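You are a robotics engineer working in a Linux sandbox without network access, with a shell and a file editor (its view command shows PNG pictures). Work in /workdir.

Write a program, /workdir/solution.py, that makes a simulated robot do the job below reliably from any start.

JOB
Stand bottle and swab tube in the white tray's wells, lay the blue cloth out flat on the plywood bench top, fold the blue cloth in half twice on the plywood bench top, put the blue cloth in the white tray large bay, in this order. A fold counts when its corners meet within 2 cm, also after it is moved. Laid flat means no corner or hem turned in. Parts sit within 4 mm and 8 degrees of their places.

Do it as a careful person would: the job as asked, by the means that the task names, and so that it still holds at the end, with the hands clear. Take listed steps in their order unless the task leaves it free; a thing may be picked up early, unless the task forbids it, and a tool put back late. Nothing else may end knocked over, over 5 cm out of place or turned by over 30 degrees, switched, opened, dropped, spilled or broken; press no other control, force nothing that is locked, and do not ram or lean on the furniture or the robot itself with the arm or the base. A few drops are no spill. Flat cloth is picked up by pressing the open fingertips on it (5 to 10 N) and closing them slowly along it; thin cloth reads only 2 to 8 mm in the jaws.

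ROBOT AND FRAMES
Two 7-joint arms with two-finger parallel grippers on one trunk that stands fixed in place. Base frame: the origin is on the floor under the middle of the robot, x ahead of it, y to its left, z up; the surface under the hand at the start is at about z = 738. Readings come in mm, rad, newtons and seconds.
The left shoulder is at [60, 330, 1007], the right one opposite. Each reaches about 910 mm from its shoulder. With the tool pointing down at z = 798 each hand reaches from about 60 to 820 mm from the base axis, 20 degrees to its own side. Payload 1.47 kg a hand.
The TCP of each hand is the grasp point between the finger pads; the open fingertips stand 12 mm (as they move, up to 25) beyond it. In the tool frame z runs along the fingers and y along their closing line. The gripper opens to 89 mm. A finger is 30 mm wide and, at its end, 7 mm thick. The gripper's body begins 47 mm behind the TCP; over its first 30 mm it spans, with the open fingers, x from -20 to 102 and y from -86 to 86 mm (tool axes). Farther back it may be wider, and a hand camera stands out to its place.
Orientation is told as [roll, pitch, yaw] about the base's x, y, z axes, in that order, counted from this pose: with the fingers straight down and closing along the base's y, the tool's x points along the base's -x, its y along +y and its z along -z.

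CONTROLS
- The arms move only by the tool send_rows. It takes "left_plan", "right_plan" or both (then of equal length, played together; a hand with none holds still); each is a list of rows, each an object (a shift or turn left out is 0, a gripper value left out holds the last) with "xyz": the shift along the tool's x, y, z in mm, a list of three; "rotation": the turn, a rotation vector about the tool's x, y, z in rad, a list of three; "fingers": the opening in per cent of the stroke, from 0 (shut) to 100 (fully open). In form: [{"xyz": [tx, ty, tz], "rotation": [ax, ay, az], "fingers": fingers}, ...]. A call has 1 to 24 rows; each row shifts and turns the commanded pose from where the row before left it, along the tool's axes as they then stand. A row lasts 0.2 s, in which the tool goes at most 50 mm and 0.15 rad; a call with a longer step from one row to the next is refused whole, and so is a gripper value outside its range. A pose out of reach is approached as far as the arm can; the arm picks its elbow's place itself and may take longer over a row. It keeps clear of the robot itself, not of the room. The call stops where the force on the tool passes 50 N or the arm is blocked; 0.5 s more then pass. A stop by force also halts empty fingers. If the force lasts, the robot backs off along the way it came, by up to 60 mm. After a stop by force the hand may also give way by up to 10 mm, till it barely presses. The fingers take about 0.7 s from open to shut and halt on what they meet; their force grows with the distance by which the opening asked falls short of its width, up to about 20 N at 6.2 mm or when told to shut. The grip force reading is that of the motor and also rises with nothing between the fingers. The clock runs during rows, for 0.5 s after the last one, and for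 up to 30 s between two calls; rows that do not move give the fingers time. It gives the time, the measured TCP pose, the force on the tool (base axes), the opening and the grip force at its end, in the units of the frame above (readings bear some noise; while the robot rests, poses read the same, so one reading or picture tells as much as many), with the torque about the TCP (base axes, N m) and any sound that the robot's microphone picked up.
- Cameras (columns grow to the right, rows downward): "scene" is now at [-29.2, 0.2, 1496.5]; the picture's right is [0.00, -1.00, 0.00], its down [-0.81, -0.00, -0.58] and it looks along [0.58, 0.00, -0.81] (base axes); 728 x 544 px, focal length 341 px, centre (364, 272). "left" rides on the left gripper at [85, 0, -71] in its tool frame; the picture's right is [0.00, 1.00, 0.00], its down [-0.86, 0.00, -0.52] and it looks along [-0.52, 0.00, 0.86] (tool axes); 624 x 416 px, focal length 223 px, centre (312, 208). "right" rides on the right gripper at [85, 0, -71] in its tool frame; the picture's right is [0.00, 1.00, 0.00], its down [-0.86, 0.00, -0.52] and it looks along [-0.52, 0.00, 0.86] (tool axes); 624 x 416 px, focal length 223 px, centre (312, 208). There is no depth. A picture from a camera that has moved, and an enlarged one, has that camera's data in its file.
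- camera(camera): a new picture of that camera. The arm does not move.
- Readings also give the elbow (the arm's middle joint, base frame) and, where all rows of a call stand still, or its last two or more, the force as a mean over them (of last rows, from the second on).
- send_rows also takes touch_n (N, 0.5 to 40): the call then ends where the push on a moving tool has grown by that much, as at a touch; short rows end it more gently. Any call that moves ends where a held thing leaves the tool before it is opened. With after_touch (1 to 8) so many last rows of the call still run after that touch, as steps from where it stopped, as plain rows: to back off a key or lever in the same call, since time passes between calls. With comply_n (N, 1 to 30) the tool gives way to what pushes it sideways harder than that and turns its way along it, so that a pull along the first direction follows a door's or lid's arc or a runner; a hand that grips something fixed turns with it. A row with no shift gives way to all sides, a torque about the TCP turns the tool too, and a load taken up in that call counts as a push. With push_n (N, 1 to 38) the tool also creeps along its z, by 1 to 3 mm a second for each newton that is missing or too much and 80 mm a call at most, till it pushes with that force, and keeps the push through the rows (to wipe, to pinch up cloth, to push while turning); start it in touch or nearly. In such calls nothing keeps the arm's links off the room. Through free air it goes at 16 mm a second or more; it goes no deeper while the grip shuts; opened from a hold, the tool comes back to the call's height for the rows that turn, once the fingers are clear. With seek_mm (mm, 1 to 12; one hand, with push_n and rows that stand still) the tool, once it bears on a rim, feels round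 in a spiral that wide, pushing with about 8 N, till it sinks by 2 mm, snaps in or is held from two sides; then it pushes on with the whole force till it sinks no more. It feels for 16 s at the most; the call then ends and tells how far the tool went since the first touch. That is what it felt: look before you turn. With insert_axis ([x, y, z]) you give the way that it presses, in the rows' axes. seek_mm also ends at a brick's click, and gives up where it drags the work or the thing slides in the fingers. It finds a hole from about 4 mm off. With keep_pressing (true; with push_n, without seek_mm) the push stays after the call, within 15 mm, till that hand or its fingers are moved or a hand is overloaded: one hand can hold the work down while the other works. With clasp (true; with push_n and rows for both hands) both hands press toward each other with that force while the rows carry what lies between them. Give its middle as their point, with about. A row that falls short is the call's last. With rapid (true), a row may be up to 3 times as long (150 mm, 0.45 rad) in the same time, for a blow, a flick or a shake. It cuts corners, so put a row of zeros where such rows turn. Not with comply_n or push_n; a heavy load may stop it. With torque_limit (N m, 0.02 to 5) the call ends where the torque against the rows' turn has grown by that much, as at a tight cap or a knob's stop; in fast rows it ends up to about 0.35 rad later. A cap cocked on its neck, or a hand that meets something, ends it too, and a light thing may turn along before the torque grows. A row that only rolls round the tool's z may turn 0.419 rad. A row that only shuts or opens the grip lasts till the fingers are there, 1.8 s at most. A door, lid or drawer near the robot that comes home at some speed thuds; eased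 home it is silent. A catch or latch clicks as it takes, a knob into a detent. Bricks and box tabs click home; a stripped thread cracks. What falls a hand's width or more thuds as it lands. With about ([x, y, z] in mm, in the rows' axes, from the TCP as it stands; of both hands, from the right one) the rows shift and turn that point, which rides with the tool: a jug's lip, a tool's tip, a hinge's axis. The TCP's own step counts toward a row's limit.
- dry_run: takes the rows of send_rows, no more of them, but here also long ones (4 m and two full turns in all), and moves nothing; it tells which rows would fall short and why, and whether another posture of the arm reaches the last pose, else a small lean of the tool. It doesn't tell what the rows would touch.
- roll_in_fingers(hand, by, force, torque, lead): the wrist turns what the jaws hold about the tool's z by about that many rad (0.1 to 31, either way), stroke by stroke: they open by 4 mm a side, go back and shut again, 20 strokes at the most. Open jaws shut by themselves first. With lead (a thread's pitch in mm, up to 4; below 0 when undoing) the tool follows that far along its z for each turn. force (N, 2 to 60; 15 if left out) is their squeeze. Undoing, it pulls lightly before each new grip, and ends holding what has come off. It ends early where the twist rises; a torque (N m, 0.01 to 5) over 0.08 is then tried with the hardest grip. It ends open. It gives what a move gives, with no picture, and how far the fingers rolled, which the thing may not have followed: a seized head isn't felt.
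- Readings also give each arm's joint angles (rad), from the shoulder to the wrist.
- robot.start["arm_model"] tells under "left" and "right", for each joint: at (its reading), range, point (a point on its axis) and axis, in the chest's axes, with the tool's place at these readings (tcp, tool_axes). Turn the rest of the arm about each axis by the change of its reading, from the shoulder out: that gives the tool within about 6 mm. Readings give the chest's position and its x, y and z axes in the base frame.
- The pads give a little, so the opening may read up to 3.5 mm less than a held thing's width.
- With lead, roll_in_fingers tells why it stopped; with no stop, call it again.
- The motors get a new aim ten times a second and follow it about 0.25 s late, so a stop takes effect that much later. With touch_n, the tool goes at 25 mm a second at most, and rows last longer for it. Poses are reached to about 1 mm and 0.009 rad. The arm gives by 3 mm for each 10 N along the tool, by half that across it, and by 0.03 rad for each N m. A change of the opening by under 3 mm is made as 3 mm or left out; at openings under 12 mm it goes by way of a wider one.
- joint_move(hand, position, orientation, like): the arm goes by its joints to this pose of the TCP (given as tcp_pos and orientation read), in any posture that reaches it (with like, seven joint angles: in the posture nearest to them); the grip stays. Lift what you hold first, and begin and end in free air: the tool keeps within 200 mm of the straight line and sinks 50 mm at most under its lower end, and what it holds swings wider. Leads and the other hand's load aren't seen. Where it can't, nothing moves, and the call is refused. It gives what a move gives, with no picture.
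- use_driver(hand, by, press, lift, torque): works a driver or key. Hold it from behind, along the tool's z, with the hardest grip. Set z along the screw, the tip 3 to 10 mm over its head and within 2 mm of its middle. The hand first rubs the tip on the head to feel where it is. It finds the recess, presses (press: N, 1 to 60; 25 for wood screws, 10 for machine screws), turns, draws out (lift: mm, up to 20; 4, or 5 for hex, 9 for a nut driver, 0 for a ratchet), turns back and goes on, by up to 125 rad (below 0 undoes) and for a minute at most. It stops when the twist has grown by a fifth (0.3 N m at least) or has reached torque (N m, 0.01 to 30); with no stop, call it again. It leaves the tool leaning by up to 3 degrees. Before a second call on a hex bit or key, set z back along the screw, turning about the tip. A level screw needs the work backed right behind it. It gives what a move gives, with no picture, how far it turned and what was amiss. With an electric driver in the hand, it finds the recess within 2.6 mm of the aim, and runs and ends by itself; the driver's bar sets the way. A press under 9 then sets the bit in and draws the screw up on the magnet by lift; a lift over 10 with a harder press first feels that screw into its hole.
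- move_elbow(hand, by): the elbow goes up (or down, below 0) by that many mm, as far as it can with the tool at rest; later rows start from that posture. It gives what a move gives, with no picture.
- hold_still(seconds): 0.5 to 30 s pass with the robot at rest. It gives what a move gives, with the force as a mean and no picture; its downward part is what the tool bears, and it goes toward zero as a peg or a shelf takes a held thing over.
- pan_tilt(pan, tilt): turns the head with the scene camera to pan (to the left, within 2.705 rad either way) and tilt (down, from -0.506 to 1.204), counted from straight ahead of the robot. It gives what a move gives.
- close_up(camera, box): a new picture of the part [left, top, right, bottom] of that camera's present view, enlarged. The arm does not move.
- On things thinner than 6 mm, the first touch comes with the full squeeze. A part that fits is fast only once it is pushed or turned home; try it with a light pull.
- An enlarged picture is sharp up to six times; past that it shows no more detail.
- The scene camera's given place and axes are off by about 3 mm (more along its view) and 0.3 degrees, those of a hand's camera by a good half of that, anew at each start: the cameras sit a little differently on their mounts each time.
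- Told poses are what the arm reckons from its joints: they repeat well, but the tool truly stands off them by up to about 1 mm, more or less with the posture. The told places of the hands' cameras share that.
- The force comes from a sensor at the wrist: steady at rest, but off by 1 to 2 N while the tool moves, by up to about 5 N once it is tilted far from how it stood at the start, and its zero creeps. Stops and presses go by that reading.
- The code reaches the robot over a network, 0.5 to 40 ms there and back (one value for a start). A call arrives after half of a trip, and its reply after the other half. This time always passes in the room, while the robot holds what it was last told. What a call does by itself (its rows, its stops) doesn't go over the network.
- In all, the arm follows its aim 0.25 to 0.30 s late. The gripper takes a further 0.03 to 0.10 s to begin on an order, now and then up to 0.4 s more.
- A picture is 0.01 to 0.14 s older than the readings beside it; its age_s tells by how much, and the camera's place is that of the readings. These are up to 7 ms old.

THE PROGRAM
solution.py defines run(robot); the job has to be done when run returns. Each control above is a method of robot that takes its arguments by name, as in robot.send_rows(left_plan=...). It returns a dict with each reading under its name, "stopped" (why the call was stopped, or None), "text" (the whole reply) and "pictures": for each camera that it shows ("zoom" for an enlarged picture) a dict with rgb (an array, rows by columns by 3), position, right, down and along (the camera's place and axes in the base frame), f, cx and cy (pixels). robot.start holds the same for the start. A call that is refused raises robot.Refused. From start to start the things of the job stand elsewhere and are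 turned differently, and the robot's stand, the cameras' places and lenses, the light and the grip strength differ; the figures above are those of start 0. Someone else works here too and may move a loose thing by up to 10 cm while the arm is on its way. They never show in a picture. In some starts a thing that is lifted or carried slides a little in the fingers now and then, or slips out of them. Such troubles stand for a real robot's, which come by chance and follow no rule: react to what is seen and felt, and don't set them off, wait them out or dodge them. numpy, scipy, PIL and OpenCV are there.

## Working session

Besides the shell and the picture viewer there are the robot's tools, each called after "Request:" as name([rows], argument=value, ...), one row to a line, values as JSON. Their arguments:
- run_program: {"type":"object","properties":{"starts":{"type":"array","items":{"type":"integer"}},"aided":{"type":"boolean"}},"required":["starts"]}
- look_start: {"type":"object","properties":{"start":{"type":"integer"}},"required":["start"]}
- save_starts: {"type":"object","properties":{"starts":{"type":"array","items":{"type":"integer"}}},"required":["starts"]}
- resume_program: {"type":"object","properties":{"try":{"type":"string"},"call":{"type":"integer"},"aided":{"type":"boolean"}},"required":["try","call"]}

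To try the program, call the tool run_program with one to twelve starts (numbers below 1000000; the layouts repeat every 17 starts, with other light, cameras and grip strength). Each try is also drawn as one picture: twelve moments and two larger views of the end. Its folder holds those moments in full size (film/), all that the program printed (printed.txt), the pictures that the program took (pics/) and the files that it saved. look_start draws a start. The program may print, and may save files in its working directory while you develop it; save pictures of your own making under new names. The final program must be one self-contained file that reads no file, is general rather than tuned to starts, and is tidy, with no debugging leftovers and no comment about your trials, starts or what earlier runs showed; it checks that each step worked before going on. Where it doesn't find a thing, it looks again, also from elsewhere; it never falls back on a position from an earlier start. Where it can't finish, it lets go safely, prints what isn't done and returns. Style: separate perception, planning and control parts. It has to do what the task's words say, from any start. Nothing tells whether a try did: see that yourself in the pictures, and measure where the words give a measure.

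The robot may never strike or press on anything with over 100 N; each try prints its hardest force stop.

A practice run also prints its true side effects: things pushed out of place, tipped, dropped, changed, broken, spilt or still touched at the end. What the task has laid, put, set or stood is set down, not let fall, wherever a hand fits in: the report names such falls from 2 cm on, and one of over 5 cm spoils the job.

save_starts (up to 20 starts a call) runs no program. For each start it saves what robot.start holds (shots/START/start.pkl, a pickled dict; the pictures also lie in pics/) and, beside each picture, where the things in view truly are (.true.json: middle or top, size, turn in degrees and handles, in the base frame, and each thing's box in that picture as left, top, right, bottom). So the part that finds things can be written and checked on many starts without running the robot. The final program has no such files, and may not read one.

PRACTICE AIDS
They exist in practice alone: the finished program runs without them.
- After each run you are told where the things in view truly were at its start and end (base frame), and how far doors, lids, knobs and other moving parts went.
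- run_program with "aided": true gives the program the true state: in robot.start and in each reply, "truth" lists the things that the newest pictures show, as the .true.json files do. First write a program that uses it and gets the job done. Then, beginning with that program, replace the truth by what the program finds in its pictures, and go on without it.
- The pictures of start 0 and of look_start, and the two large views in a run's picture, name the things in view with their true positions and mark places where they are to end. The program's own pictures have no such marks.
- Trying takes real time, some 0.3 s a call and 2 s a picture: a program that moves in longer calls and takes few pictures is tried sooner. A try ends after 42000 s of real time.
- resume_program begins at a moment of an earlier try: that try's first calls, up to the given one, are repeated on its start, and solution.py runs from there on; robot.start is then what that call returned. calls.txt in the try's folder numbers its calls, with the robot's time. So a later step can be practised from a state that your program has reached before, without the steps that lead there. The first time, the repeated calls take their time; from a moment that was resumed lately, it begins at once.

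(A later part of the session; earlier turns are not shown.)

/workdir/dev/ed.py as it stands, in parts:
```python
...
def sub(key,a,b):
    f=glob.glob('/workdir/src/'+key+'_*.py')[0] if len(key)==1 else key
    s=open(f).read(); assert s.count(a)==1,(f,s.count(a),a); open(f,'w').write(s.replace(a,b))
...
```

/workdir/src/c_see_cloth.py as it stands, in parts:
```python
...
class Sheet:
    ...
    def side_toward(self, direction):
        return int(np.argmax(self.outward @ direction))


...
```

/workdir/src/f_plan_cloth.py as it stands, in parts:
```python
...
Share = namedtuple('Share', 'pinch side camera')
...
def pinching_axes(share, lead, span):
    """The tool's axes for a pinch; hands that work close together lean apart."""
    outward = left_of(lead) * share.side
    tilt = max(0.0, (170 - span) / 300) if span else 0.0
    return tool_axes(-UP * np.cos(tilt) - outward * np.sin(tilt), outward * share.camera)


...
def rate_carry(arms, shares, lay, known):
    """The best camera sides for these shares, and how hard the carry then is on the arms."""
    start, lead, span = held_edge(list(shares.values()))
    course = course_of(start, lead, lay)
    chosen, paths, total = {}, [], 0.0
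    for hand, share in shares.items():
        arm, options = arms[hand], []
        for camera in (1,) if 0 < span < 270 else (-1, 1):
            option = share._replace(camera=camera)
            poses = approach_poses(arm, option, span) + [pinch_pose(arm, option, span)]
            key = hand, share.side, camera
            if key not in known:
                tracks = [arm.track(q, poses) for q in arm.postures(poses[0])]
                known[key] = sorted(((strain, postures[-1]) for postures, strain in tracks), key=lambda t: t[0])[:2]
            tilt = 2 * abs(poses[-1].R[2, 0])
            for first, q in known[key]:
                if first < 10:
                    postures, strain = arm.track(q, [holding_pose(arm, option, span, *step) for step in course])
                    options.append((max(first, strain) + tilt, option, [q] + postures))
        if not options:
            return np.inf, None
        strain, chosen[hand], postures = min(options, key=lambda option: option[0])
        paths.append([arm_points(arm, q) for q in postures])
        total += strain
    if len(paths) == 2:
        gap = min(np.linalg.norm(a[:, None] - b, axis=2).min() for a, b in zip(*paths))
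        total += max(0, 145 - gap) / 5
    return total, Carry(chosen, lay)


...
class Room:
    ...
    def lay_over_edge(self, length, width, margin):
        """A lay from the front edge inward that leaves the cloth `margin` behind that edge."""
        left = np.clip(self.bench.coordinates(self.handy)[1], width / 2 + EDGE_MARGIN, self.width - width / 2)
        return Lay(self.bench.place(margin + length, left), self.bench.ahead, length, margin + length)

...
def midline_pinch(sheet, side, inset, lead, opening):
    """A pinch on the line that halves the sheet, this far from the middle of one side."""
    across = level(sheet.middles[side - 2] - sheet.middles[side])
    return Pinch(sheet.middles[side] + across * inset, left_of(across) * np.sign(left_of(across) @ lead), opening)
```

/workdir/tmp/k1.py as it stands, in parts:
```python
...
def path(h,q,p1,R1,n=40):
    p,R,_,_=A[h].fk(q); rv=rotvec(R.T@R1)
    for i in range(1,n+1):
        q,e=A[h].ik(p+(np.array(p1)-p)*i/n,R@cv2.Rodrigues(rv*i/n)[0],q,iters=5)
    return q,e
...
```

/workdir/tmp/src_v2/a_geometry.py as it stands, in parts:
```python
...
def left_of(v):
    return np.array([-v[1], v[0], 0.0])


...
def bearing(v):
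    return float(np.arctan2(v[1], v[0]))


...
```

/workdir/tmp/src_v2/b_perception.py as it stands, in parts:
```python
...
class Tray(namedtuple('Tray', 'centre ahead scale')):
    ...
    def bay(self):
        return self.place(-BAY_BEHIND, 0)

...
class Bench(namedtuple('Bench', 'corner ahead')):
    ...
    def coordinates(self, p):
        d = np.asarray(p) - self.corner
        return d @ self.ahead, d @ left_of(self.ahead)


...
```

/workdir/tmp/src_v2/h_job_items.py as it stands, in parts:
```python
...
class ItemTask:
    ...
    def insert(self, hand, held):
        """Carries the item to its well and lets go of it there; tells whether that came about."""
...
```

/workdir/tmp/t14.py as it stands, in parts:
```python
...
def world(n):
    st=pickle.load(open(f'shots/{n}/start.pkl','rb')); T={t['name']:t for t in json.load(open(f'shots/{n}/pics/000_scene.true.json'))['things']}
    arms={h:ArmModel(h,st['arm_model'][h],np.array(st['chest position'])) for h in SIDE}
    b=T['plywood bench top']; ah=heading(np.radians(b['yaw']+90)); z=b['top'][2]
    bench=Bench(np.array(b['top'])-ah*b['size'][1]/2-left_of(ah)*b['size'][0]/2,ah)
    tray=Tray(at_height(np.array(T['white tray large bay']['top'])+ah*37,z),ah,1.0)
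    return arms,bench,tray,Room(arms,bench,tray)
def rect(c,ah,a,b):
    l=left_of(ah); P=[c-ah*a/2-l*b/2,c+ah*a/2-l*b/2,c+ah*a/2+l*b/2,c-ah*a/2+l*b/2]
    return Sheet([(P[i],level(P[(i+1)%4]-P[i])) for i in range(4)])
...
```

```bash
cd /workdir && cat src/c_see_cloth.py src/g_control.py src/z_dev.py
```

```text
CLOTH_SIDE = 332.0
OUTLINE_STEP = 2.0

# A corner of the cloth's outline. Its two edges (counter-clockwise one first) are unit vectors
# away from it, with the lengths over which they run straight. A bold one is sharp and stands far out.
Corner = namedtuple('Corner', 'point index angle edges runs boldness')


def fit_line(points):
    """A point on the best line through these points, and its direction from the first to the last."""
    middle = points.mean(axis=0)
    direction = np.linalg.svd(points - middle, full_matrices=False)[2][0]
    return middle, direction * np.sign(direction @ (points[-1] - points[0]))


def crossing(first, second):
    """Where two level lines meet."""
    normal = left_of(second[1])
    slope = first[1] @ normal
    return first[0] + first[1] * ((second[0] - first[0]) @ normal) / (slope if abs(slope) > 1e-3 else 1e-3)


class Cloth:
    """The cloth's outline as seen from above, counter-clockwise in even steps, with its corners."""

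    def __init__(self, points):
        points = gaussian_filter1d(points, 1.0, axis=0, mode='wrap')
        signed_area = cv2.contourArea(points[:, :2].astype(np.float32), True)
        loop = np.vstack([points, points[:1]])[::1 if signed_area > 0 else -1]
        walked = np.r_[0, np.cumsum(np.linalg.norm(np.diff(loop, axis=0), axis=1))]
        marks = np.arange(0, walked[-1], OUTLINE_STEP)
        self.outline = np.column_stack([np.interp(marks, walked, column) for column in loop.T])
        self.area = abs(signed_area)
        self.middle = self.outline.mean(axis=0)
        self.corners = self.find_corners()

    def stretch(self, index, start, end):
        """The outline from `start` to `end` mm after one of its points."""
        count = int(abs(end - start) / OUTLINE_STEP) + 1
        return self.outline[np.round(index + np.linspace(start, end, count) / OUTLINE_STEP).astype(int) % len(self.outline)]

    def bends(self, arm):
        """How far the outline turns left at each point, measured over `arm` mm each way."""
        count = int(arm / OUTLINE_STEP)
        after = np.roll(self.outline, -count, axis=0) - self.outline
        before = np.roll(after, count, axis=0)
        return np.arctan2(np.cross(before, after)[:, 2], np.sum(before * after, axis=1))

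    def find_corners(self):
        bends, kinks = self.bends(16), np.abs(self.bends(10)) > 0.36
        boldness = 1.55 * self.bends(70) + 1.3 * self.bends(8)
        corners = []
        for index in np.flatnonzero((bends > 0.5) & (bends == maximum_filter1d(bends, 17, mode='wrap'))):
            runs, lines = [], []
            for way in (1, -1):
                steps = np.arange(8, 260)
                kinked = np.r_[kinks[(index + way * steps[:-1]) % len(kinks)], True]
                runs.append(steps[kinked.argmax()] * OUTLINE_STEP + 4)
                lines.append(fit_line(self.stretch(index, way * 7, way * np.clip(runs[-1] - 4, 22, 50))))
            tip, point = crossing(*lines), self.outline[index]
            bluntness = np.linalg.norm(self.stretch(index, -10, 10) - tip, axis=1).min()
            angle = float(np.arccos(np.clip(lines[0][1] @ lines[1][1], -1, 1)))
            corners.append(Corner(tip if bluntness < 6 else point, index, angle, (lines[0][1], lines[1][1]), runs, boldness[index]))
        return corners

    def nearest(self, point):
        return self.outline[np.argmin(np.linalg.norm(self.outline - point, axis=1))]


class Sheet:
    """A four-sided figure, given by its sides' lines counter-clockwise; side i runs from corner i to the next."""

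    def __init__(self, lines):
        self.lines = lines
        self.corners = np.array([crossing(lines[i - 1], lines[i]) for i in range(4)])
        self.middles = (self.corners + np.roll(self.corners, -1, axis=0)) / 2
        self.lengths = np.linalg.norm(np.roll(self.corners, -1, axis=0) - self.corners, axis=1)
        self.outward = np.array([-left_of(along) for _, along in lines])
        self.middle = self.corners.mean(axis=0)
        self.diagonals = np.linalg.norm(self.corners[:2] - self.corners[2:], axis=1)

    def side_toward(self, direction):
        return int(np.argmax(self.outward @ direction))


def fit_sheet(cloth):
    """The four-sided figure that follows the cloth's outline best."""
    box = cv2.boxPoints(cv2.minAreaRect(cloth.outline[:, :2].astype(np.float32)))
    box = [at_height(p, cloth.middle[2]) for p in box[::1 if cv2.contourArea(box, True) > 0 else -1]]
    sheet = Sheet([(box[i], level(box[(i + 1) % 4] - box[i])) for i in range(4)])
    side = np.argmax([(cloth.outline - middle) @ outward for middle, outward in zip(sheet.middles, sheet.outward)], axis=0)
    lines = []
    for i, (_, along) in enumerate(sheet.lines):
        position = (cloth.outline - sheet.middles[i]) @ along
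        own = np.flatnonzero((side == i) & (np.abs(position) < 0.42 * sheet.lengths[i]))
        lines.append(fit_line(cloth.outline[own[np.argsort(position[own])]]) if len(own) > 10 else sheet.lines[i])
    return Sheet(lines)


def misfit(cloth, sheet):
    """How far the outline strays from the figure's sides, and how far it stays from its corners."""
    outside = np.max([(cloth.outline - middle) @ outward for middle, outward in zip(sheet.middles, sheet.outward)], axis=0)
    return np.abs(outside).max(), max(apart(cloth.nearest(corner), corner) for corner in sheet.corners)


def refine_sheet(view, sheet, needed):
    """The figure as a hand camera sees it from nearby; None unless the needed sides are where they were."""
    blue, across = view.evidence('blue'), np.arange(-22, 22.1, 0.5)
    lines = list(sheet.lines)
    for i, (_, along) in enumerate(sheet.lines):
        points = sheet.middles[i] + np.linspace(-0.46, 0.46, 60)[:, None] * sheet.lengths[i] * along
        profiles = view.sample(blue, points[:, None] + across[:, None] * sheet.outward[i])
        clear = ((profiles[:, :6].min(axis=1) > 0.5) & (profiles[:, -6:].max(axis=1) < -0.5) & ((profiles == 0).sum(axis=1) < 2)
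                 & (np.linalg.norm((points - view.position)[:, :2], axis=1) < 260))
        if clear.sum() >= 6:
            offsets = across[0] + 0.5 * (profiles[clear] > 0).sum(axis=1)
            lines[i] = sheet.middles[i] + sheet.outward[i] * np.median(offsets), along
        elif i in needed:
            return None
    return Sheet(lines)


def find_cloth(view, level_z, allowed):
    """The largest patch of blue wherever allowed(point) holds; None if there is none."""
    plan = Plan((120, -700), (1000, 700), level_z, 1.25)
    mask = (view.sample(view.evidence('blue'), plan.points) > 0).astype(np.uint8)
    for outline in blobs(cv2.morphologyEx(mask, cv2.MORPH_OPEN, disc(3)), 5000):
        if allowed(plan.place(outline).mean(axis=0)):
            return Cloth(plan.place(outline))
    return None


def has_moved(view, cloth):
    """Whether blue shows outside the cloth's known outline; the hands may hide part of it."""
    plan = Plan(cloth.outline.min(axis=0) - 100, cloth.outline.max(axis=0) + 100, cloth.middle[2], 3.0)
    outside = cv2.dilate(plan.fill(cloth.outline), disc(5)) == 0
    return np.sum(outside & (view.sample(view.evidence('blue'), plan.points) > 0.8)) * plan.cell ** 2 > 500


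def cloth_shift(view, cloth, point):
    """How far the cloth round a point lies from where its known outline has it; None if it is not there."""
    search, half = 24, 62
    wide = Plan(point - half - search, point + half + search, cloth.middle[2], 1.0)
    seen = view.sample(view.evidence('blue'), wide.points)
    expected = 2 * wide.fill(cloth.outline).astype(np.float32) - 1
    inner = seen[search:-search, search:-search]
    agreement = cv2.matchTemplate(expected, inner, cv2.TM_CCORR)[::-1, ::-1] / max(np.abs(inner).sum(), 3000)
    shifts = Plan((-search, -search), (search, search), 0, 1.0).points
    best = np.unravel_index(np.argmax(agreement - 0.0012 * np.linalg.norm(shifts, axis=2)), agreement.shape)
    return shifts[best] if agreement[best] > 0.8 and np.abs(shifts[best]).max() < search else None


def bluntness(view, sheet, index):
    """How far the cloth stays from one of the figure's corners, seen from nearby."""
    seen = refine_sheet(view, sheet, ((index - 1) % 4, index))
    if seen is None:
        return np.inf
    corner = seen.corners[index]
    plan = Plan(corner - 50, corner + 50, corner[2], 1.0)
    blue = cv2.morphologyEx((view.sample(view.evidence('blue'), plan.points) > 0).astype(np.uint8), cv2.MORPH_OPEN, disc(3))
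    return float(np.linalg.norm(plan.points - corner, axis=2)[blue > 0].min(initial=50))

# ======================================================================================
# Control
# ======================================================================================

class Body:
    """Moves the arms and takes pictures."""

    ROWS_PER_CALL = 24
    EASY = 0.8

    def __init__(self, robot):
        self.robot = robot
        self.readings = robot.start
        chest = np.array(robot.start['chest position'], float)
        self.arms = {hand: ArmModel(hand, robot.start['arm_model'][hand], chest) for hand in SIDE}
        self.table = NOMINAL_TABLE

    def pose(self, hand):
        angles = self.readings[hand + '_orientation']
        return Pose(np.array(self.readings[hand + '_tcp_pos'], float),
                    Rotation.from_euler('xyz', angles).as_matrix() @ TOOL_AT_ZERO)

    def joints(self, hand):
        return np.array(self.readings[hand + '_joint angles'], float)

    def opening(self, hand):
        return float(self.readings[hand + '_opening'])

    def force(self, hand):
        return np.array(self.readings[hand + '_wrist_force'], float)

    def send(self, plans, **options):
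        """Plays rows for one or both hands; returns why they were stopped, or None."""
        for first in range(0, len(next(iter(plans.values()))), self.ROWS_PER_CALL):
            part = {hand + '_plan': rows[first:first + self.ROWS_PER_CALL] for hand, rows in plans.items()}
            self.readings = self.robot.send_rows(**part, **options)
            if self.readings['stopped']:
                return self.readings['stopped']
        return None

    def follow(self, paths, step=45.0, opening=None, settle=0, **options):
        """Leads the hands together through their poses; an opening may be given for each pose."""
        last = {hand: self.pose(hand) for hand in paths}
        plans = {hand: [] for hand in paths}
        length = len(next(iter(paths.values())))
        openings = opening if isinstance(opening, list) else [opening] * length
        for index in range(length):
            count = max(steps_between(last[hand], paths[hand][index], step, 0.14) for hand in paths)
            for hand in paths:
                for pose in between(last[hand], paths[hand][index], count):
                    before = last[hand]
                    row = {'xyz': (before.R.T @ (pose.p - before.p)).tolist(),
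                           'rotation': turn_vector(before.R.T @ pose.R).tolist()}
                    if openings[index] is not None:
                        row['fingers'] = 100 * min(openings[index], STROKE) / STROKE
                    plans[hand].append(row)
                    last[hand] = pose
        return self.send({hand: rows + [{}] * settle for hand, rows in plans.items()}, **options)

    def move(self, hand, *poses, **options):
        return self.follow({hand: list(poses)}, **options)

    def grip(self, hands, opening, **options):
        return self.send({hand: [{'fingers': 100 * opening / STROKE}] for hand in hands}, **options)

    def rise(self, hands, height):
        """Lifts those hands that are lower to this height over the bench."""
        low = [hand for hand in hands if self.pose(hand).p[2] < self.table + height - 15]
        paths = {}
        for hand in low:
            pose = self.pose(hand)
            paths[hand] = [self.arms[hand].staging(pose, self.table + min(height, 160)),
                           self.arms[hand].staging(pose, self.table + height)]
        if paths:
            self.follow(paths)

    def swing(self, hand, pose, posture):
        """Changes an arm's posture by its joints, high over the bench."""
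        self.rise([hand], TRAVEL_HEIGHT)
        angles = Rotation.from_matrix(pose.R @ TOOL_AT_ZERO).as_euler('xyz')
        self.readings = self.robot.joint_move(hand=hand, position=pose.p.tolist(),
                                              orientation=angles.tolist(), like=posture.tolist())

    def prepare(self, hand, poses):
        """Gives the arm a posture from which it can go straight through all these poses."""
        arm = self.arms[hand]
        present = arm.track(self.joints(hand), poses)[1]
        if present > self.EASY:
            stage = arm.staging(poses[0], self.table + TRAVEL_HEIGHT)
            posture, strain = arm.best_start([stage] + poses)
            if strain < present - 0.2:
                self.swing(hand, stage, posture)

    def park(self, *hands):
        """Takes hands out to the sides, clear of the work and of the head camera's view."""
        paths = {}
        for hand in hands:
            pose = Pose(np.array([330.0, 480.0 * SIDE[hand], self.table + TRAVEL_HEIGHT]),
                        tool_axes(-UP, AHEAD - SIDE[hand] * left_of(AHEAD)))
            if norm(pose.p - self.pose(hand).p) > 30:
                paths[hand] = [pose]
        self.rise(list(paths), TRAVEL_HEIGHT)
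        for hand, poses in paths.items():
            self.prepare(hand, poses)
        if paths:
            self.follow(paths)

    def touch_down(self, hand, depth, force=3.0):
        """Lowers a hand gently by up to `depth`; tells whether it met something."""
        stop = self.move(hand, shifted(self.pose(hand), -UP * depth), step=3.0, touch_n=force)
        return stop is not None and not has_slipped(stop)


def has_slipped(stop):
    return stop is not None and 'left the tool' in stop


class Eyes:
    """Takes pictures of given places, with what is known of the cameras' errors taken out."""

    def __init__(self, robot, body):
        self.robot, self.body = robot, body
        self.at_start = {name: View(picture) for name, picture in robot.start['pictures'].items()}
        self.tool_at_start = {hand: body.pose(hand) for hand in SIDE}
        self.corrections = {name: np.zeros(3) for name in ('scene', 'left', 'right')}

    def box(self, camera, points):
        view = self.at_start[camera]
        if camera in SIDE:
            now, then = self.body.pose(camera), self.tool_at_start[camera]
            points = then.p + (points - now.p) @ now.R @ then.R.T
        pixels = view.project(points)
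        middle = (pixels.min(axis=0) + pixels.max(axis=0)) / 2
        share = np.clip((np.ptp(pixels, axis=0) / view.size).max(), 0.2, 1)
        low = np.clip(middle - view.size * share / 2, 0, view.size * (1 - share))
        return [int(v) for v in np.r_[low, low + view.size * share]]

    def look(self, camera, points=None):
        """A view from a camera, enlarged on these points if any are given."""
        if points is None:
            picture = self.robot.camera(camera=camera)['pictures'][camera]
        else:
            picture = self.robot.close_up(camera=camera, box=self.box(camera, np.asarray(points)))['pictures']['zoom']
        if camera not in SIDE:
            return View(picture, self.corrections[camera])
        tool = self.body.pose(camera)
        view = View(picture, tool.R @ self.corrections[camera])
        view.hide_gripper(tool)
        return view

    def calibrate(self, hand):
        """Corrects a hand camera's place by the shut fingertips, seen against the plywood."""
        tool = self.body.pose(hand)
        error = fingertip_error(self.look(hand, cube(tool.p + tool.R[:, 2] * 20, 40)), tool)
        if error is not None:
            self.corrections[hand] += tool.R.T @ error


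# ---------------- dev harness
import pickle, time, traceback
np.set_printoptions(precision=1, suppress=True, linewidth=170)
class Spy:
    """Wraps the robot: saves pictures with the truth and logs calls."""
    def __init__(s, robot):
        s.r = robot; s.Refused = robot.Refused; s.k = 0; s.t0 = time.time(); s.truth = robot.start.get('truth'); s.calls = 0
        s.start = dict(robot.start); s.verbose = True; s.tag = ''
        if 'left_tcp_pos' not in s.start: s.start.update(robot.hold_still(seconds=0.5))
        if len(s.start.get('pictures') or {}) < 3: s.start['pictures'] = {c: robot.camera(camera=c)['pictures'][c] for c in ('scene', 'left', 'right')}
        s.start.setdefault('arm_model', MODEL0); s.start.setdefault('chest position', [0, 0, 1006.8])
        s.last = s.start; s.log = open('log.txt', 'w')
    def thing(s, key):
        for t in s.truth or []:
            if key in t['name']: return t
    def say(s, *a):
        print('[%.0f]' % s.last.get('time', 0), *a, end=' '); print('   >>', *a, file=s.log, flush=True)
    def __getattr__(s, name):
        f = getattr(s.r, name)
        def call(**kw):
            t = time.time(); r = f(**kw); s.calls += 1
            if name in ('camera', 'close_up'):
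                cam = kw['camera']; pic = r['pictures'][cam if name == 'camera' else 'zoom']; s.k += 1
                d = dict(pic); d['rgb'] = cv2.imencode('.png', pic['rgb'][:, :, ::-1])[1]
                d['truth'] = s.truth = r.get('truth'); d['state'] = {k: v for k, v in s.last.items() if k not in ('pictures', 'text', 'truth', 'arm_model')}
                d['table'] = getattr(getattr(s, 'body', None), 'table', None)
                pickle.dump(d, open('snap%03d_%s%s.pkl' % (s.k, cam, s.tag), 'wb'))
                print(s.calls, name, cam, 'snap', s.k, 'wall %.1f' % (time.time() - t), file=s.log, flush=True)
            elif 'left_tcp_pos' in r:
                s.last = r
                hands = [h for h in SIDE if h + '_plan' in kw or kw.get('hand') == h]
                print(s.calls, name, 't=%.1f wall %.1f' % (r['time'], time.time() - t), {k: (len(v) if k.endswith('plan') else v) for k, v in kw.items() if k not in ('like', 'orientation', 'position')}, (r['stopped'] or '')[:120], file=s.log)
                for h in hands: print('      ', h, r[h + '_tcp_pos'], 'F', r[h + '_wrist_force'], 'o', r[h + '_opening'], r[h + '_grasp_force'], 'q', np.round(r[h + '_joint angles'], 1).tolist(), file=s.log)
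                for l in r['text'].split('\n'):
                    if any(w in l for w in ('short', 'sound', 'thud', 'left the', 'slid', 'slip')) and 'none' not in l.lower(): print('       !', l[:260], file=s.log)
                s.log.flush()
            return r
        return call


def start_dev(robot):
    global note, log, record, hung, state, aimed, gaps, balance, smoothed, SPY
    spy = SPY = Spy(robot); note = spy.say
    def log(*a): print('   >>', *a, file=spy.log, flush=True)
    def own(): return np.array(spy.thing('cloth')['own_corners'])
    def record(cloth, name, score, hands):
        pts = [sh.pinch.point for sh in hands.shares.values()]; t = spy.thing('cloth')
        near = ['%d:%.0f' % (np.argmin(d), d.min()) for d in [np.linalg.norm((own() - p)[:, :2], axis=1) for p in pts]] if t and cloth else ''
        log('#%d' % spy.k, t and t['lies_open'], name, '%.2f' % score, ''.join(h[0] for h in hands.shares), *near, 'dir %.0f' % np.degrees(bearing(hands.lay.direction)))
        print({'hang': 'sp'[len(pts) - 1], 'draw': 'D'}.get(name, name), end=' ')
        pickle.dump({'name': name if name != 'hang' else ('single', 'pair')[len(pts) - 1], 'score': score, 'pinches': [tuple(sh.pinch)[:2] for sh in hands.shares.values()], 'lay': tuple(hands.lay)}, open('act%03d.pkl' % spy.k, 'wb'))
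    def state(cloth):
        t = spy.thing('cloth'); sh = fit_sheet(cloth)
        log('state A %.2f' % (cloth.area / CLOTH_SIDE ** 2), sh.lengths, np.array(misfit(cloth, sh)), t and t['own_corners'])
        print('%.0f' % (100 * (t['lies_open'] if t else cloth.area / CLOTH_SIDE ** 2)), end=' ')
    spy.layer = np.arange(4) * 0.01
    def aimed(hands):
        if spy.thing('cloth'):
            spy.layer = np.where((own() - hands.start) @ hands.lead < 0, 2 * round(spy.layer.max()) + 1 - spy.layer, spy.layer); log('layers', spy.layer)
        if spy.thing('cloth'): print('aim', *['%.0f' % ((sh.pinch.point - own().mean(axis=0)) @ hands.lead) for sh in hands.shares.values()], 'o', *[hands.body.opening(h) for h in hands.shares], end=' ')
        spy.tag = '_pinched'; [hands.eyes.look(h) for h in hands.shares]; hands.eyes.look('scene', hands.start + CIRCLE * 220); spy.tag = ''
    def gaps(n, lead):
        o = own(); pairs = sorted(itertools.combinations(range(4), 2), key=lambda p: apart(o[p[0]], o[p[1]]))
        if n == 0:
            print('z%.0f,%.0f,%.0f,%.0f' % tuple(o[:, 2] - spy.body.table), 'diag %.0f %.0f' % (norm(o[0] - o[2]), norm(o[1] - o[3])), end=' ')
        elif n == 1:
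            d = [o[max(p, key=lambda i: spy.layer[i])] - o[min(p, key=lambda i: spy.layer[i])] for p in pairs[:2]]
            print('G1', *['(%.0f %.0f %.0f)' % (-v @ lead, v @ left_of(lead), v[2]) for v in d], end=' ')
        else:
            i, j = pairs[-1]; q = o[np.argsort(spy.layer)]; q = q - q[0]
            print('G%d=%.0f' % (n, apart(o[i], o[j])), *['(%.0f %.0f %.0f)' % (-v @ lead, v @ left_of(lead), v[2]) for v in q[1:]], end=' ')
    def balance(hands, force):
        if not P.get('balance'): return
        b = hands.body; t0 = {h: np.array(b.readings[h + '_wrist_torque']) for h in hands.shares}; f0 = {h: b.force(h) for h in hands.shares}
        hands.bear_down(force)
        log('balance', [(h, (b.pose(h).R.T @ (np.array(b.readings[h + '_wrist_torque']) - t0[h]) * 1000).round().tolist(), (b.pose(h).R.T @ (b.force(h) - f0[h])).round(1).tolist(), round(f0[h][2], 1)) for h in hands.shares])
    def smoothed(seen, pull):
        print('S(%.0f %.0f p%.0f)' % (*seen, pull), end=' '); log('smoothed', seen, pull, spy.thing('cloth') and own().tolist())
    def hung(hands):
        h = next(iter(hands.shares)); mid = np.mean([hands.body.pose(h).p for h in hands.shares], axis=0)
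        spy.tag = '_hung'; hands.eyes.look('scene', cube(mid - UP * 100, 130)); hands.eyes.look(h); spy.tag = ''
    place = Workplace(spy); spy.body = place.body
    return spy, place

LAYOUTS = [[565.0, -233.0], [597.0, -334.0], [579.0, -156.0], [484.0, -222.0], [552.0, -158.0], [567.0, -228.0], [656.0, -151.0], [622.0, -159.0], [583.0, -224.0], [539.0, -197.0], [591.0, -226.0], [588.0, -188.0], [579.0, -142.0], [639.0, -135.0], [559.0, -216.0], [518.0, -154.0], [558.0, -215.0]]
def layout_of(robot):
    c = [t for t in robot.start["truth"] if "cloth" in t["name"]][0]["centre"][:2]
    return int(np.argmin(np.linalg.norm(np.array(LAYOUTS) - c, axis=1)))


def resume_dev(robot):
    spy, place = start_dev(robot)
    place.eyes.look('scene'); place.body.table = spy.thing('bench')['top'][2]
    place.overview(); place.find_bench()
    return spy, place


def peek(place, hand, point, sides, height=45, half=45):
    for a in sides:
        pose = Pose(point - heading(a) * 35 + UP * (height + 25), tool_axes(-UP, heading(a)))
        place.body.prepare(hand, [pose]); place.body.move(hand, shifted(pose, UP * 60), pose, opening=80, settle=1)
        place.eyes.look(hand, point + CIRCLE * half + UP * 10)
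```

```bash
cd /workdir && cat src/h_job_items.py src/e_plan_items.py
```

```text
# ======================================================================================
# The job
# ======================================================================================

def note(*words):
    """Progress and findings, for whoever watches the robot."""
    print(*words)


class Workplace:
    """What is known of the bench and the tray; kept up to date from the head camera."""

    def __init__(self, robot):
        self.body = Body(robot)
        self.eyes = Eyes(robot, self.body)
        self.bench = self.tray = None

    def overview(self):
        """A look at the whole bench with the hands out of the way."""
        self.body.park('left', 'right')
        z = self.body.table
        reach = [[x, y, z] for x in (300, 860) for y in (-480, 560)]
        for points in (reach, None, reach):
            view = self.eyes.look('scene', points)
            tray = find_tray(view, z)
            if tray is not None:
                self.tray = tray
                return view
        if self.tray is None:
            raise Failure('the tray is not in sight')
        return view

    def survey(self):
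        """Finds bench and tray, feels the bench's height and checks the hand cameras."""
        body = self.body
        view = self.overview()
        self.find_bench()
        spot = free_spot(view, self.bench, self.tray.place(0, -250), 80)
        heights = []
        for hand in SIDE:
            pose = Pose(spot + UP * 120, tool_axes(-UP, -SIDE[hand] * left_of(AHEAD)))
            body.prepare(hand, [pose])
            body.move(hand, shifted(pose, UP * 60), pose, opening=0, settle=2)
            self.eyes.calibrate(hand)
            body.move(hand, shifted(pose, -UP * (100 - fingertip(0))), step=30)
            if body.touch_down(hand, 42):
                heights.append(body.pose(hand).p[2] - fingertip(0))
            body.park(hand)
        if not heights:
            raise Failure('the bench top could not be felt')
        body.table = min(heights) if np.ptp(heights) > 4 else float(np.mean(heights))
        self.overview()
        self.find_bench()

    def find_bench(self):
        for _ in range(3):
            self.bench = find_bench(self.eyes.look('scene'), self.body.table, self.tray)
            if self.bench is not None:
                return
        raise Failure('the edges of the plywood top are not in sight')

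    def on_bench(self, point):
        ahead, left = self.bench.coordinates(point)
        return -10 < ahead < 750 and -60 < left < 1150


class ItemTask:
    """Stands the bottle or the swab tube in its well."""

    def __init__(self, place, kind):
        self.place, self.body, self.eyes, self.kind = place, place.body, place.eyes, kind
        self.scale, self.uncovered = 1.0, 0

    def locate(self):
        view = self.place.overview()
        for _ in range(2):
            item = find_item(view, self.kind, self.body.table, self.place.tray, self.place.on_bench, self.scale)
            if item is not None:
                return view, item
            view = self.eyes.look('scene')
        return view, self.search_by_hand()

    def search_by_hand(self):
        """Looks down on the bench and into the tray with the hand cameras."""
        for hand, point in (('left', self.place.tray.centre), ('right', self.place.bench.place(250, 250))):
            pose = self.body.arms[hand].staging(Pose(point, tool_axes(-UP, AHEAD)), self.body.table + TRAVEL_HEIGHT)
            self.body.prepare(hand, [pose])
            self.body.move(hand, pose, opening=STROKE, settle=1)
            item = find_item(self.eyes.look(hand), self.kind, self.body.table, self.place.tray,
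                             self.place.on_bench, self.scale)
            self.body.park(hand)
            if item is not None:
                return item
        return None

    def is_seated(self, item):
        return item is not None and is_upright(item) and apart(item.foot, self.place.tray.well(self.kind)) < 13

    def run(self):
        for _ in range(12):
            view, item = self.locate()
            if self.is_seated(item):
                return True
            try:
                if item is None:
                    note(f'The {self.kind.name} is not in sight.')
                elif is_upright(item):
                    self.move_to_well(item)
                elif not self.uncover(view, item):
                    self.stand_up(view, item)
            except Slip as slip:
                note(f'The {self.kind.name} slipped.')
                self.give_up_hold(*slip.args)
        return self.is_seated(self.locate()[1])

    def uncover(self, view, item):
        """Draws the cloth off the item's cap if it lies over it; tells whether there was need."""
        cap = item.foot + item.axis * (self.kind.length * item.scale - 8) + UP * 5
        if self.uncovered >= 2 or not cloth_over(view, cap, 6):
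            return False
        self.uncovered += 1
        note('uncover')
        body, place = self.body, self.place
        point = at_height(cap + item.axis * 58, body.table + 4)
        hand = min(SIDE, key=lambda h: apart(point, body.arms[h].shoulder))
        R = tool_axes(-UP, item.axis)
        poses = [reaching(body.arms[hand], point + item.axis * along + UP * up, R, R[:, 1])
                 for along, up in ((0, 200), (0, 70), (0, 0), (10, 12), (100, 16), (100, 70))]
        body.prepare(hand, poses)
        body.move(hand, *poses[:2], opening=56)
        body.move(hand, poses[2], step=5, touch_n=4)
        body.grip([hand], 0)
        body.move(hand, *poses[3:5], step=15)
        self.eyes.look('scene', point + CIRCLE * 200)
        body.grip([hand], 50)
        body.move(hand, poses[5])
        return True

    def look_closer(self, hand, item):
        """Finds the item again with the camera of the hand that hovers over it."""
        view = self.eyes.look(hand, cube(middle_of(item, self.kind), 0.5 * self.kind.length + 10))
        return refine_item(view, self.kind, item)

    def width(self):
        return 2 * self.kind.radius * self.scale

    def grips_body(self, hand):
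        return abs(self.body.opening(hand) + 1 - self.width()) < 4.5

    def take(self, hand, item, grasp, clearance):
        """Lowers the open hand on an item and shuts it; the item in the tool's axes, or None."""
        body = self.body
        body.move(hand, shifted(grasp, UP * clearance), step=20)
        stopped = body.move(hand, grasp, step=5, touch_n=6)
        if stopped and body.pose(hand).p[2] > grasp.p[2] + 4:
            return None
        body.grip([hand], 0)
        if not self.grips_body(hand):
            body.grip([hand], self.width() + 16)
            return None
        held = in_tool(item, body.pose(hand))
        return held._replace(foot=held.foot * [1, 0, 1], axis=unit(held.axis * [1, 0, 1]))

    def carry(self, hand, *poses, **options):
        if has_slipped(self.body.move(hand, *poses, **options)) or not self.grips_body(hand):
            raise Slip(hand)

    def give_up_hold(self, hand):
        """Lowers what the fingers may still have caught, and opens them."""
        if self.body.opening(hand) > 4:
            self.body.touch_down(hand, 55, 2.5)
        self.let_go(hand)

    def check_hold(self, hand, held):
        """The item's place in the hand, taken from a picture if it has clearly swung or slid sideways."""
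        tool = self.body.pose(hand)
        item = in_base(held, tool)
        middle, reach = middle_of(item, self.kind), 0.5 * self.kind.length + 15
        seen = ItemMatcher(self.eyes.look(hand, cube(middle, reach - 15)), self.kind, middle, reach).held(item, tool)
        log('held', in_tool(seen, tool).foot - held.foot, np.degrees(np.cross(item.axis, seen.axis) @ tool.R[:, 1]), seen.score)
        shift, swing = seen.foot - item.foot, norm(seen.axis - item.axis)
        seen = seen._replace(foot=seen.foot - seen.axis * (shift @ seen.axis))
        slid = norm(seen.foot - item.foot) > 4.5 or swing > 0.1
        return in_tool(seen, tool) if slid and seen.score > 0.3 and norm(shift) < 28 and swing < 0.45 else held

    def set_down(self, hand, held, spot):
        """Stands the held item on the bench and opens the hand."""
        self.carry(hand, carrying(held, spot + UP * 24, UP, level(self.body.pose(hand).R[:, 1])), step=5, touch_n=5)
        self.body.touch_down(hand, 50)
        self.let_go(hand)

    def let_go(self, hand):
        self.body.send({hand: [{'fingers': 100 * (self.width() + extra) / STROKE} for extra in (6, 22)]})

    def stand_up(self, view, item):
        """Takes the lying item, turns it upright and stands it beside the tray."""
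        body, kind, place = self.body, self.kind, self.place
        spot = free_spot(view, place.bench, place.tray.place(30, -225), 75)
        by_tray = min(place.tray.distance(item.foot + item.axis * along) for along in (50, 110)) < 45
        plan = None if by_tray else plan_uprighting(body.arms, kind, item, spot, body.table)
        if plan is None:
            return self.lay_handier(view, item)
        hand, hover = plan.hand, plan.poses[0]
        body.prepare(hand, plan.poses)
        body.move(hand, body.arms[hand].staging(hover, body.table + 200), hover, opening=2 * kind.radius + 17, settle=1)
        item = self.look_closer(hand, item)
        if item is None:
            return
        self.scale = float(np.clip(item.scale, 0.95, 1.05))
        held = self.take(hand, item, side_grasp(kind, item), 45)
        if held is None:
            return
        poses = uprighting_poses(kind, held, body.pose(hand), spot, plan.toward)
        self.carry(hand, poses[0], step=15)
        self.carry(hand, *poses[1:], step=30, settle=1)
        self.set_down(hand, self.check_hold(hand, held), spot)
        body.move(hand, shifted(body.pose(hand), UP * 45 - plan.toward * 60), step=25)

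    def lay_handier(self, view, item):
        """Moves an item that lies awkwardly to where it can be stood up."""
        body, kind, bench = self.body, self.kind, self.place.bench
        spot, axis = free_spot(view, bench, bench.place(130, 330), 85), -left_of(bench.ahead)
        plan = plan_relaying(body.arms, kind, item, spot, axis)
        if plan is None:
            raise Failure(f'the {kind.name} lies out of reach')
        hand, camera = plan
        grasp = waist_grasp(kind, item, camera)
        hover = shifted(grasp, UP * 90)
        body.prepare(hand, [hover, grasp] + relaying_poses(grasp, camera, spot, axis))
        body.move(hand, body.arms[hand].staging(hover, body.table + 200), hover, opening=2 * kind.radius + 17, settle=1)
        item = self.look_closer(hand, item)
        if item is not None and self.take(hand, item, waist_grasp(kind, item, camera), 50) is not None:
            self.carry(hand, *relaying_poses(body.pose(hand), camera, spot, axis), step=25)
            body.touch_down(hand, 55)
            self.let_go(hand)

    def move_to_well(self, item):
        """Takes the standing item from above and lowers it into its well."""
        body, kind, tray = self.body, self.kind, self.place.tray
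        camera_side = -left_of(tray.ahead)
        clearance = (kind.length - kind.top_grip) * self.scale + 32
        grasp = top_grasp(kind, item, camera_side)
        hover = shifted(grasp, UP * (clearance + 25))
        over_well = shifted(grasp, tray.well(kind) - item.foot + UP * 50)
        hand = min(SIDE, key=lambda h: body.arms[h].best_start([hover, grasp, over_well])[1] + (h == 'right'))
        body.prepare(hand, [hover, grasp, over_well])
        body.move(hand, body.arms[hand].staging(hover, body.table + 240), hover, opening=self.width() + 34, settle=1)
        item = self.look_closer(hand, item)
        held = item and self.take(hand, item, top_grasp(kind, item, camera_side), clearance)
        if held is None:
            return
        if not self.insert(hand, held):
            held = self.check_hold(hand, held)
            pose = carrying(held, at_height(item.foot, body.table + 48), UP, level(body.pose(hand).R[:, 1]))
            self.carry(hand, Pose(at_height(body.pose(hand).p, pose.p[2]), pose.R), pose, step=25)
            self.set_down(hand, held, item.foot)
        body.move(hand, shifted(body.pose(hand), UP * clearance), step=20)

    def insert(self, hand, held):
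        """Carries the item to its well and lets go of it there; tells whether that came about."""
        body, kind, tray = self.body, self.kind, self.place.tray
        closing, well = level(body.pose(hand).R[:, 1]), tray.well(kind)

        def over(point, height):
            return carrying(held, at_height(point, body.table + height), UP, closing)

        def height():
            log('height', body.pose(hand).p - over(well, TRAY_FLOOR).p)
            return body.pose(hand).p[2] - over(well, TRAY_FLOOR).p[2]

        for _ in range(2):
            self.carry(hand, over(in_base(held, body.pose(hand)).foot, 48), step=15)
            self.carry(hand, over(well - tray.ahead * 62, 48), step=30, settle=2)
            well = find_well(self.eyes.look(hand, cube(well + UP * 15, 45)), kind, well, tray.scale)
            if well is None:
                return False
            held = self.check_hold(hand, held)
            self.carry(hand, over(well, 48), over(well, WELL_TOP + 15), step=20, settle=1)
            body.touch_down(hand, WELL_TOP + 30, 2.5)
            first_touch = height()
            if first_touch > 14 and self.grips_body(hand):
                body.send({hand: [{}, {}]}, push_n=6, seek_mm=6)
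            if height() < max(14, first_touch - 12) or not self.grips_body(hand):
                self.let_go(hand)
                return True
        return False

SIDE_GRASP_TILT = np.radians(50)
Uprighting = namedtuple('Uprighting', 'hand grasp spot toward poses')


def side_grasp(kind, item):
    """A grasp of a lying item that leans in from the cap's end, so that it leans down when the item stands."""
    R = tool_axes(-np.cos(SIDE_GRASP_TILT) * UP - np.sin(SIDE_GRASP_TILT) * item.axis, UP)
    floor = item.foot[2] - kind.radius
    point = item.foot + item.axis * kind.side_grip * item.scale
    return Pose(at_height(point, floor + finger_depth(R, 2 * kind.radius) + 2.0), R)


def in_tool(item, tool):
    return item._replace(foot=tool.R.T @ (item.foot - tool.p), axis=tool.R.T @ item.axis)


def in_base(item, tool):
    return item._replace(foot=tool.p + tool.R @ item.foot, axis=tool.R @ item.axis)


def carrying(held, foot, axis, closing):
    """The tool's pose that gives a held item this foot and axis, with the fingers closing along `closing`."""
    def frame(along, across):
        return np.column_stack([along, across, np.cross(along, across)])
    R = frame(axis, closing) @ frame(unit(held.axis * [1, 0, 1]), np.array([0.0, 1.0, 0.0])).T
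    return Pose(foot - R @ held.foot, R)


def uprighting_poses(kind, held, grasp, spot, toward):
    """Low over the bench to a spot, turning the item upright on the way."""
    lifted = shifted(grasp, UP * 36)
    upright = carrying(held, spot + UP * 24, UP, left_of(toward))
    poses = [lifted] + between(lifted, upright, 4)
    for index in (1, 2, 3):
        foot = in_base(held, poses[index]).foot
        poses[index] = shifted(poses[index], UP * max(0, spot[2] + 30 + kind.radius - foot[2]))
    return poses


def plan_uprighting(arms, kind, item, spot, table):
    """Which hand takes a lying item, and toward where it points when it stands the item on the spot."""
    grasp = side_grasp(kind, item)
    held = in_tool(item, grasp)
    options = []
    for hand, swing in itertools.product(('right', 'left'), (0.5, -0.5, 0, 1, -1)):
        arm = arms[hand]
        toward = heading(bearing(spot - arm.shoulder) + swing)
        hover = shifted(grasp, UP * 70)
        poses = [hover, grasp] + uprighting_poses(kind, held, grasp, spot, toward)
        strain = arm.best_start([arm.staging(hover, table + TRAVEL_HEIGHT)] + poses)[1]
        options.append((strain, Uprighting(hand, grasp, spot, toward, poses)))
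        if strain < 0.5:
            break
    strain, plan = min(options, key=lambda option: option[0])
    return plan if strain < 10 else None


def top_grasp(kind, item, camera_side):
    return Pose(item.foot + UP * kind.top_grip * item.scale, tool_axes(-UP, camera_side))


def waist_grasp(kind, item, camera):
    """A grasp of a lying item from straight above, with the camera toward its cap (1) or its foot (-1)."""
    height = item.foot[2] - kind.radius + fingertip(2 * kind.radius) + 3
    return Pose(at_height(middle_of(item, kind), height), tool_axes(-UP, camera * item.axis))


def relaying_poses(grasp, camera, spot, axis):
    """Low over the bench to a spot, turning a lying item to point along `axis`."""
    lifted = shifted(grasp, UP * 40)
    return [lifted] + between(lifted, Pose(at_height(spot, lifted.p[2]), tool_axes(-UP, camera * axis)), 3)


def plan_relaying(arms, kind, item, spot, axis):
    """The hand and camera side that can move a lying item to a spot; None if there are none."""
    def strain(option):
        grasp = waist_grasp(kind, item, option[1])
        return arms[option[0]].best_start([shifted(grasp, UP * 90), grasp] + relaying_poses(grasp, option[1], spot, axis))[1]
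    best = min(itertools.product(SIDE, (1, -1)), key=strain)
    return best if strain(best) < 10 else None
```

```bash
cd /workdir && ls dev tmp | head -80; cat dev/mk.sh dev/par.py dev/x9.py dev/x5.py dev/ed.py tmp/t14.py dev/f2.py
```

```text
dev:
base.py
base2.py
data.py
e1.py
e10.py
e11.py
e2.py
e3.py
e4.py
e5.py
e6.py
e7.py
e8.py
e9.py
ed.py
f2.py
folds.py
kin.py
lib.py
mk.sh
mkset.py
model0.py
mont.py
par.py
seq.py
view.py
x1.py
x10.py
x2.py
x3.py
x4.py
x5.py
x6.py
x7.py
x8.py
x9.py

tmp:
a.png
b.png
col.py
e.py
feat.pkl
k1.py
m0.png
m1.png
o1
o2
prof.py
set.pkl
src_v1
src_v2
t1.py
t10.py
t11.py
t12.py
t13.py
t14.py
t2.py
t3.py
t4.py
t5.py
t6.py
t6b.py
t7.py
t8.py
t9.py
cd /workdir; cat src/[a-y]_*.py dev/model0.py src/z_dev.py dev/par.py dev/$1.py > solution.py; python -m py_compile solution.py; date
P.update(opening=44, moves=16, open1=44, bias1=4, force1=7, open2=46, force2=7, inset2=25, inset2s=20, bias2=2, open3=42, inner3=30, force3=7, high3=55, skim=5, pull=1.3, balance=1)
def finish(spy, place, task, sheet):
    ahead = place.bench.ahead; gaps(0, None)
    task.fold_across(sheet); sheet = fit_sheet(task.locate()); gaps(1, ahead)
    task.fold_again(sheet); cloth = task.locate(); gaps(2, ahead)
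    task.stow(fit_sheet(cloth)); task.locate(); gaps(3, ahead)
def run(robot):
    spy, place = resume_dev(robot); task = ClothTask(place)
    finish(spy, place, task, task.spread())
def run(robot):
    spy, place = start_dev(robot)
    try:
        n = layout_of(robot)
        P.update(opening=(40, 46)[n % 2], moves=13, open1=44, bias1=3, open2=(50, 60)[n // 2 % 2], force2=(7, 10)[n // 4 % 2], pat=6)
        P.update(inset2=16, inset2s=16, bias2=2, close=(99, 3.5)[n % 3 == 0], open3=42, inner3=30, force3=7, pin3=1, high3=55)
        place.survey()
        ok = [ItemTask(place, kind).run() for kind in (BOTTLE, TUBE)]
        if not all(ok): print('items', ok)
        task = ClothTask(place); left = left_of(place.bench.ahead)
        sheet = task.spread(); gaps(0, None); P['close'] = 3.5
        task.fold_across(sheet); sheet = fit_sheet(task.locate()); gaps(1, -place.bench.ahead)
        task.fold_again(sheet); cloth = task.locate(); gaps(2, left)
        spy.tag = '_peek'; peek(place, 'right', at_height(np.mean(spy.thing('cloth')['own_corners'], axis=0), place.body.table), [-0.8], 30); spy.tag = ''
        task.pat_stack(cloth, fit_sheet(cloth)); cloth = task.locate(); gaps(2, left)
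        task.stow(fit_sheet(cloth)); task.locate(); gaps(3, left)
    except Failure as e: print(e)
    except Exception:
        print(traceback.format_exc()[-500:])
import glob
def sub(key,a,b):
    f=glob.glob('/workdir/src/'+key+'_*.py')[0] if len(key)==1 else key
    s=open(f).read(); assert s.count(a)==1,(f,s.count(a),a); open(f,'w').write(s.replace(a,b))
def block(key,start,end,new):
    f=glob.glob('/workdir/src/'+key+'_*.py')[0] if len(key)==1 else key
    s=open(f).read(); assert s.count(start)==1,(f,s.count(start),start); i=s.index(start); j=len(s) if end is None else s.index(end,i+1)
    open(f,'w').write(s[:i]+new+s[j:])
import sys; sys.path.insert(0,'dev')
from lib import *
import json
def world(n):
    st=pickle.load(open(f'shots/{n}/start.pkl','rb')); T={t['name']:t for t in json.load(open(f'shots/{n}/pics/000_scene.true.json'))['things']}
    arms={h:ArmModel(h,st['arm_model'][h],np.array(st['chest position'])) for h in SIDE}
    b=T['plywood bench top']; ah=heading(np.radians(b['yaw']+90)); z=b['top'][2]
    bench=Bench(np.array(b['top'])-ah*b['size'][1]/2-left_of(ah)*b['size'][0]/2,ah)
    tray=Tray(at_height(np.array(T['white tray large bay']['top'])+ah*37,z),ah,1.0)
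    return arms,bench,tray,Room(arms,bench,tray)
def rect(c,ah,a,b):
    l=left_of(ah); P=[c-ah*a/2-l*b/2,c+ah*a/2-l*b/2,c+ah*a/2+l*b/2,c-ah*a/2+l*b/2]
    return Sheet([(P[i],level(P[(i+1)%4]-P[i])) for i in range(4)])
def detail(arms,shares,lay):
    start,lead,span=held_edge(list(shares.values())); course=course_of(start,lead,lay); pts=[]
    for hand,sh in shares.items():
        arm=arms[hand]; poses=approach_poses(arm,sh,span)+[pinch_pose(arm,sh,span)]+[holding_pose(arm,sh,span,*s) for s in course]
        for q in arm.postures(poses[0]):
            qs,s=arm.track(q,poses); print(hand,'%.1f'%s,np.array([arm.strain(q) for q in qs]),qs[2],qs[10])
if __name__=='__main__':
    arms,bench,tray,room=world(9); print(arms['left'].low,arms['left'].high,arms['right'].low,arms['right'].high)
    lay1=room.lay_over_edge(144,332,80); sheet=rect(lay1.end-bench.ahead*61,bench.ahead,166,332); lead=-left_of(bench.ahead)
    side=sheet.side_toward(-left_of(lead)); p=[midline_pinch(sheet,s,i,lead,46) for s,i in ((side,25),((side+2)%4,20))]
    detail(arms,{'right':Share(p[0],-1,1),'left':Share(p[1],1,1)},room.lay_over_edge(143,166,80))
"""f2.py run px starts : strip, hung2 (hand), packet, peek, end"""
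import sys,os; sys.path.insert(0,'dev')
from lib import *
from seq import planview
import view
run=sys.argv[1]; px=int(sys.argv[2]); ims=[];labs=[]
def square(f):
    im=view.draw(f)[:,:,::-1]; h,w=im.shape[:2]; return im[:,(w-h)//2:(w+h)//2].copy()
for s in sys.argv[3:]:
    D=f'runs/{run}_start{s}'; row=[]
    acts=[(int(a[-7:-4]),pickle.load(open(a,'rb'))) for a in sorted(glob.glob(D+'/act*.pkl'))]
    for n,(k,act) in enumerate(acts):
        if act['name'] not in ('fold2','stow'): continue
        k0=k; k1=acts[n+1][0] if n+1<len(acts) else 999
        while not os.path.exists(D+'/snap%03d_scene.pkl'%k): k-=1
        im,P=planview(D+'/snap%03d_scene.pkl'%k,half=190 if act['name'].startswith('fold') else 120,px=px)
        for p,n in act['pinches']: cv2.arrowedLine(im,P(p-n*23),P(p+n*23),(255,255,0),1,tipLength=0.2)
        row.append((im,f"{s}#{k} {act['name']}"))
        if act['name']=='fold2':
          for f in sorted(glob.glob(D+'/snap*_hung.pkl')+glob.glob(D+'/snap*_peek.pkl')):
            if k0<int(os.path.basename(f)[4:7])<=k1: row.append((square(f),os.path.basename(f)[8:-4]))
    row.append((planview(sorted(glob.glob(D+'/snap*_scene.pkl'))[-1],half=150,px=px)[0],'end'))
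    row=row[:6]
    while len(row)<6: row.append((row[0][0]*0,''))
    ims+=[i for i,l in row]; labs+=[l for i,l in row]
grid(ims,6,px,labs=labs)
```

```bash
cd /workdir && python - <<'E'
import sys; sys.path.insert(0,'dev')
from ed import *
sub('f',"tilt = max(0.0, (170 - span) / 300) if span else 0.0","tilt = max(0.0, (178 - span) / 220) if span else 0.0")
sub('f',"for camera in (1,) if 0 < span < 270 else (-1, 1):","for camera in (share.camera,) if 0 < span < 270 else (-1, 1):")
E
cat dev/lib.py | head -20
cat > tmp/t15.py <<'E'
import sys; sys.path.insert(0,'dev'); sys.path.insert(0,'tmp')
from t14 import *
for n in range(17):
    arms,bench,tray,room=world(n)
    lay1=room.lay_over_edge(144,332,80); sheet=rect(lay1.end-bench.ahead*61,bench.ahead,166,332); out=[]
    margin=bench.coordinates(tray.bay())[0]-83
    for lead,near,far,sn in ((-left_of(bench.ahead),'right','left',-1),(left_of(bench.ahead),'left','right',1)):
        side=sheet.side_toward(-bench.ahead); p=[midline_pinch(sheet,s,i,lead,46) for s,i in ((side,25),((side+2)%4,20))]
        for cn,cf in ((1,1),(-1,1),(1,-1)):
            out.append(rate_carry(arms,{near:Share(p[0],sn,cn),far:Share(p[1],-sn,cf)},room.lay_over_edge(143,166,margin),{})[0])
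    print(n,sheet.middle,'%.0f'%np.degrees(bearing(bench.ahead)),'margin %.0f'%margin,'width %.0f'%room.width,np.array(out))
E
time python tmp/t15.py
```

```text
import glob
for f in sorted(glob.glob('/workdir/src/[a-y]_*.py')): exec(compile(open(f).read(), f, 'exec'))
from data import *
np.set_printoptions(precision=1, suppress=True, linewidth=190)
0 [441.3 -33.9 738. ] 1 margin 79 width 522 [151.6   3.9 151.6 139.    4.3 139. ]
1 [ 495.8 -120.1  743. ] -6 margin 80 width 522 [159.9   1.7 159.9 210.1   1.8 210.1]
2 [447.2  -0.7 742. ] 4 margin 80 width 522 [174.5   4.  174.5 124.7   4.  124.7]
3 [380.8  -9.5 738. ] -3 margin 80 width 526 [ 93.5   6.   93.5 132.7   5.9 132.7]
4 [458.6   0.2 733. ] -9 margin 80 width 525 [100.2   3.4 100.2 211.6   3.4 211.6]
5 [453.7 -20.7 744. ] -2 margin 81 width 524 [142.    3.5 141.9 166.6   3.7 166.6]
6 [521.    6.5 734. ] 6 margin 80 width 524 [229.7   1.6 229.7 158.    1.5 158. ]
7 [498.8   2.2 746. ] 3 margin 80 width 525 [197.3   2.1 197.3 161.3   2.2 161.3]
8 [432.9 -42.7 738. ] 9 margin 80 width 523 [194.    4.1 194.   79.3   3.9  79.3]
9 [433.8   1.5 745. ] -4 margin 80 width 523 [116.2   4.5 116.1 166.4   4.  166.4]
10 [447.3 -40.5 741. ] 7 margin 80 width 523 [190.5   3.6 190.5 102.8   3.5 102.8]
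11 [474.5  -0.4 742. ] -1 margin 81 width 525 [160.    3.  160.  172.2   3.  172.2]
12 [458.   -0.1 741. ] 0 margin 80 width 523 [155.9   3.6 155.8 155.9   3.6 155.9]
13 [488.8   6.  737. ] 12 margin 80 width 523 [244.8   2.2 244.8  99.8   2.3  99.8]
14 [432.6 -17.8 730. ] 2 margin 79 width 523 [154.    4.3 154.  128.5   4.8 128.5]
15 [414.    3.1 732. ] -4 margin 80 width 526 [105.7   5.5 105.7 157.2   4.8 157.2]
16 [421.1 -24.7 740. ] 5 margin 80 width 523 [165.5   4.5 165.4 101.8   5.  101.8]
real	0m10.304s
user	0m10.426s
sys	0m0.056s
```

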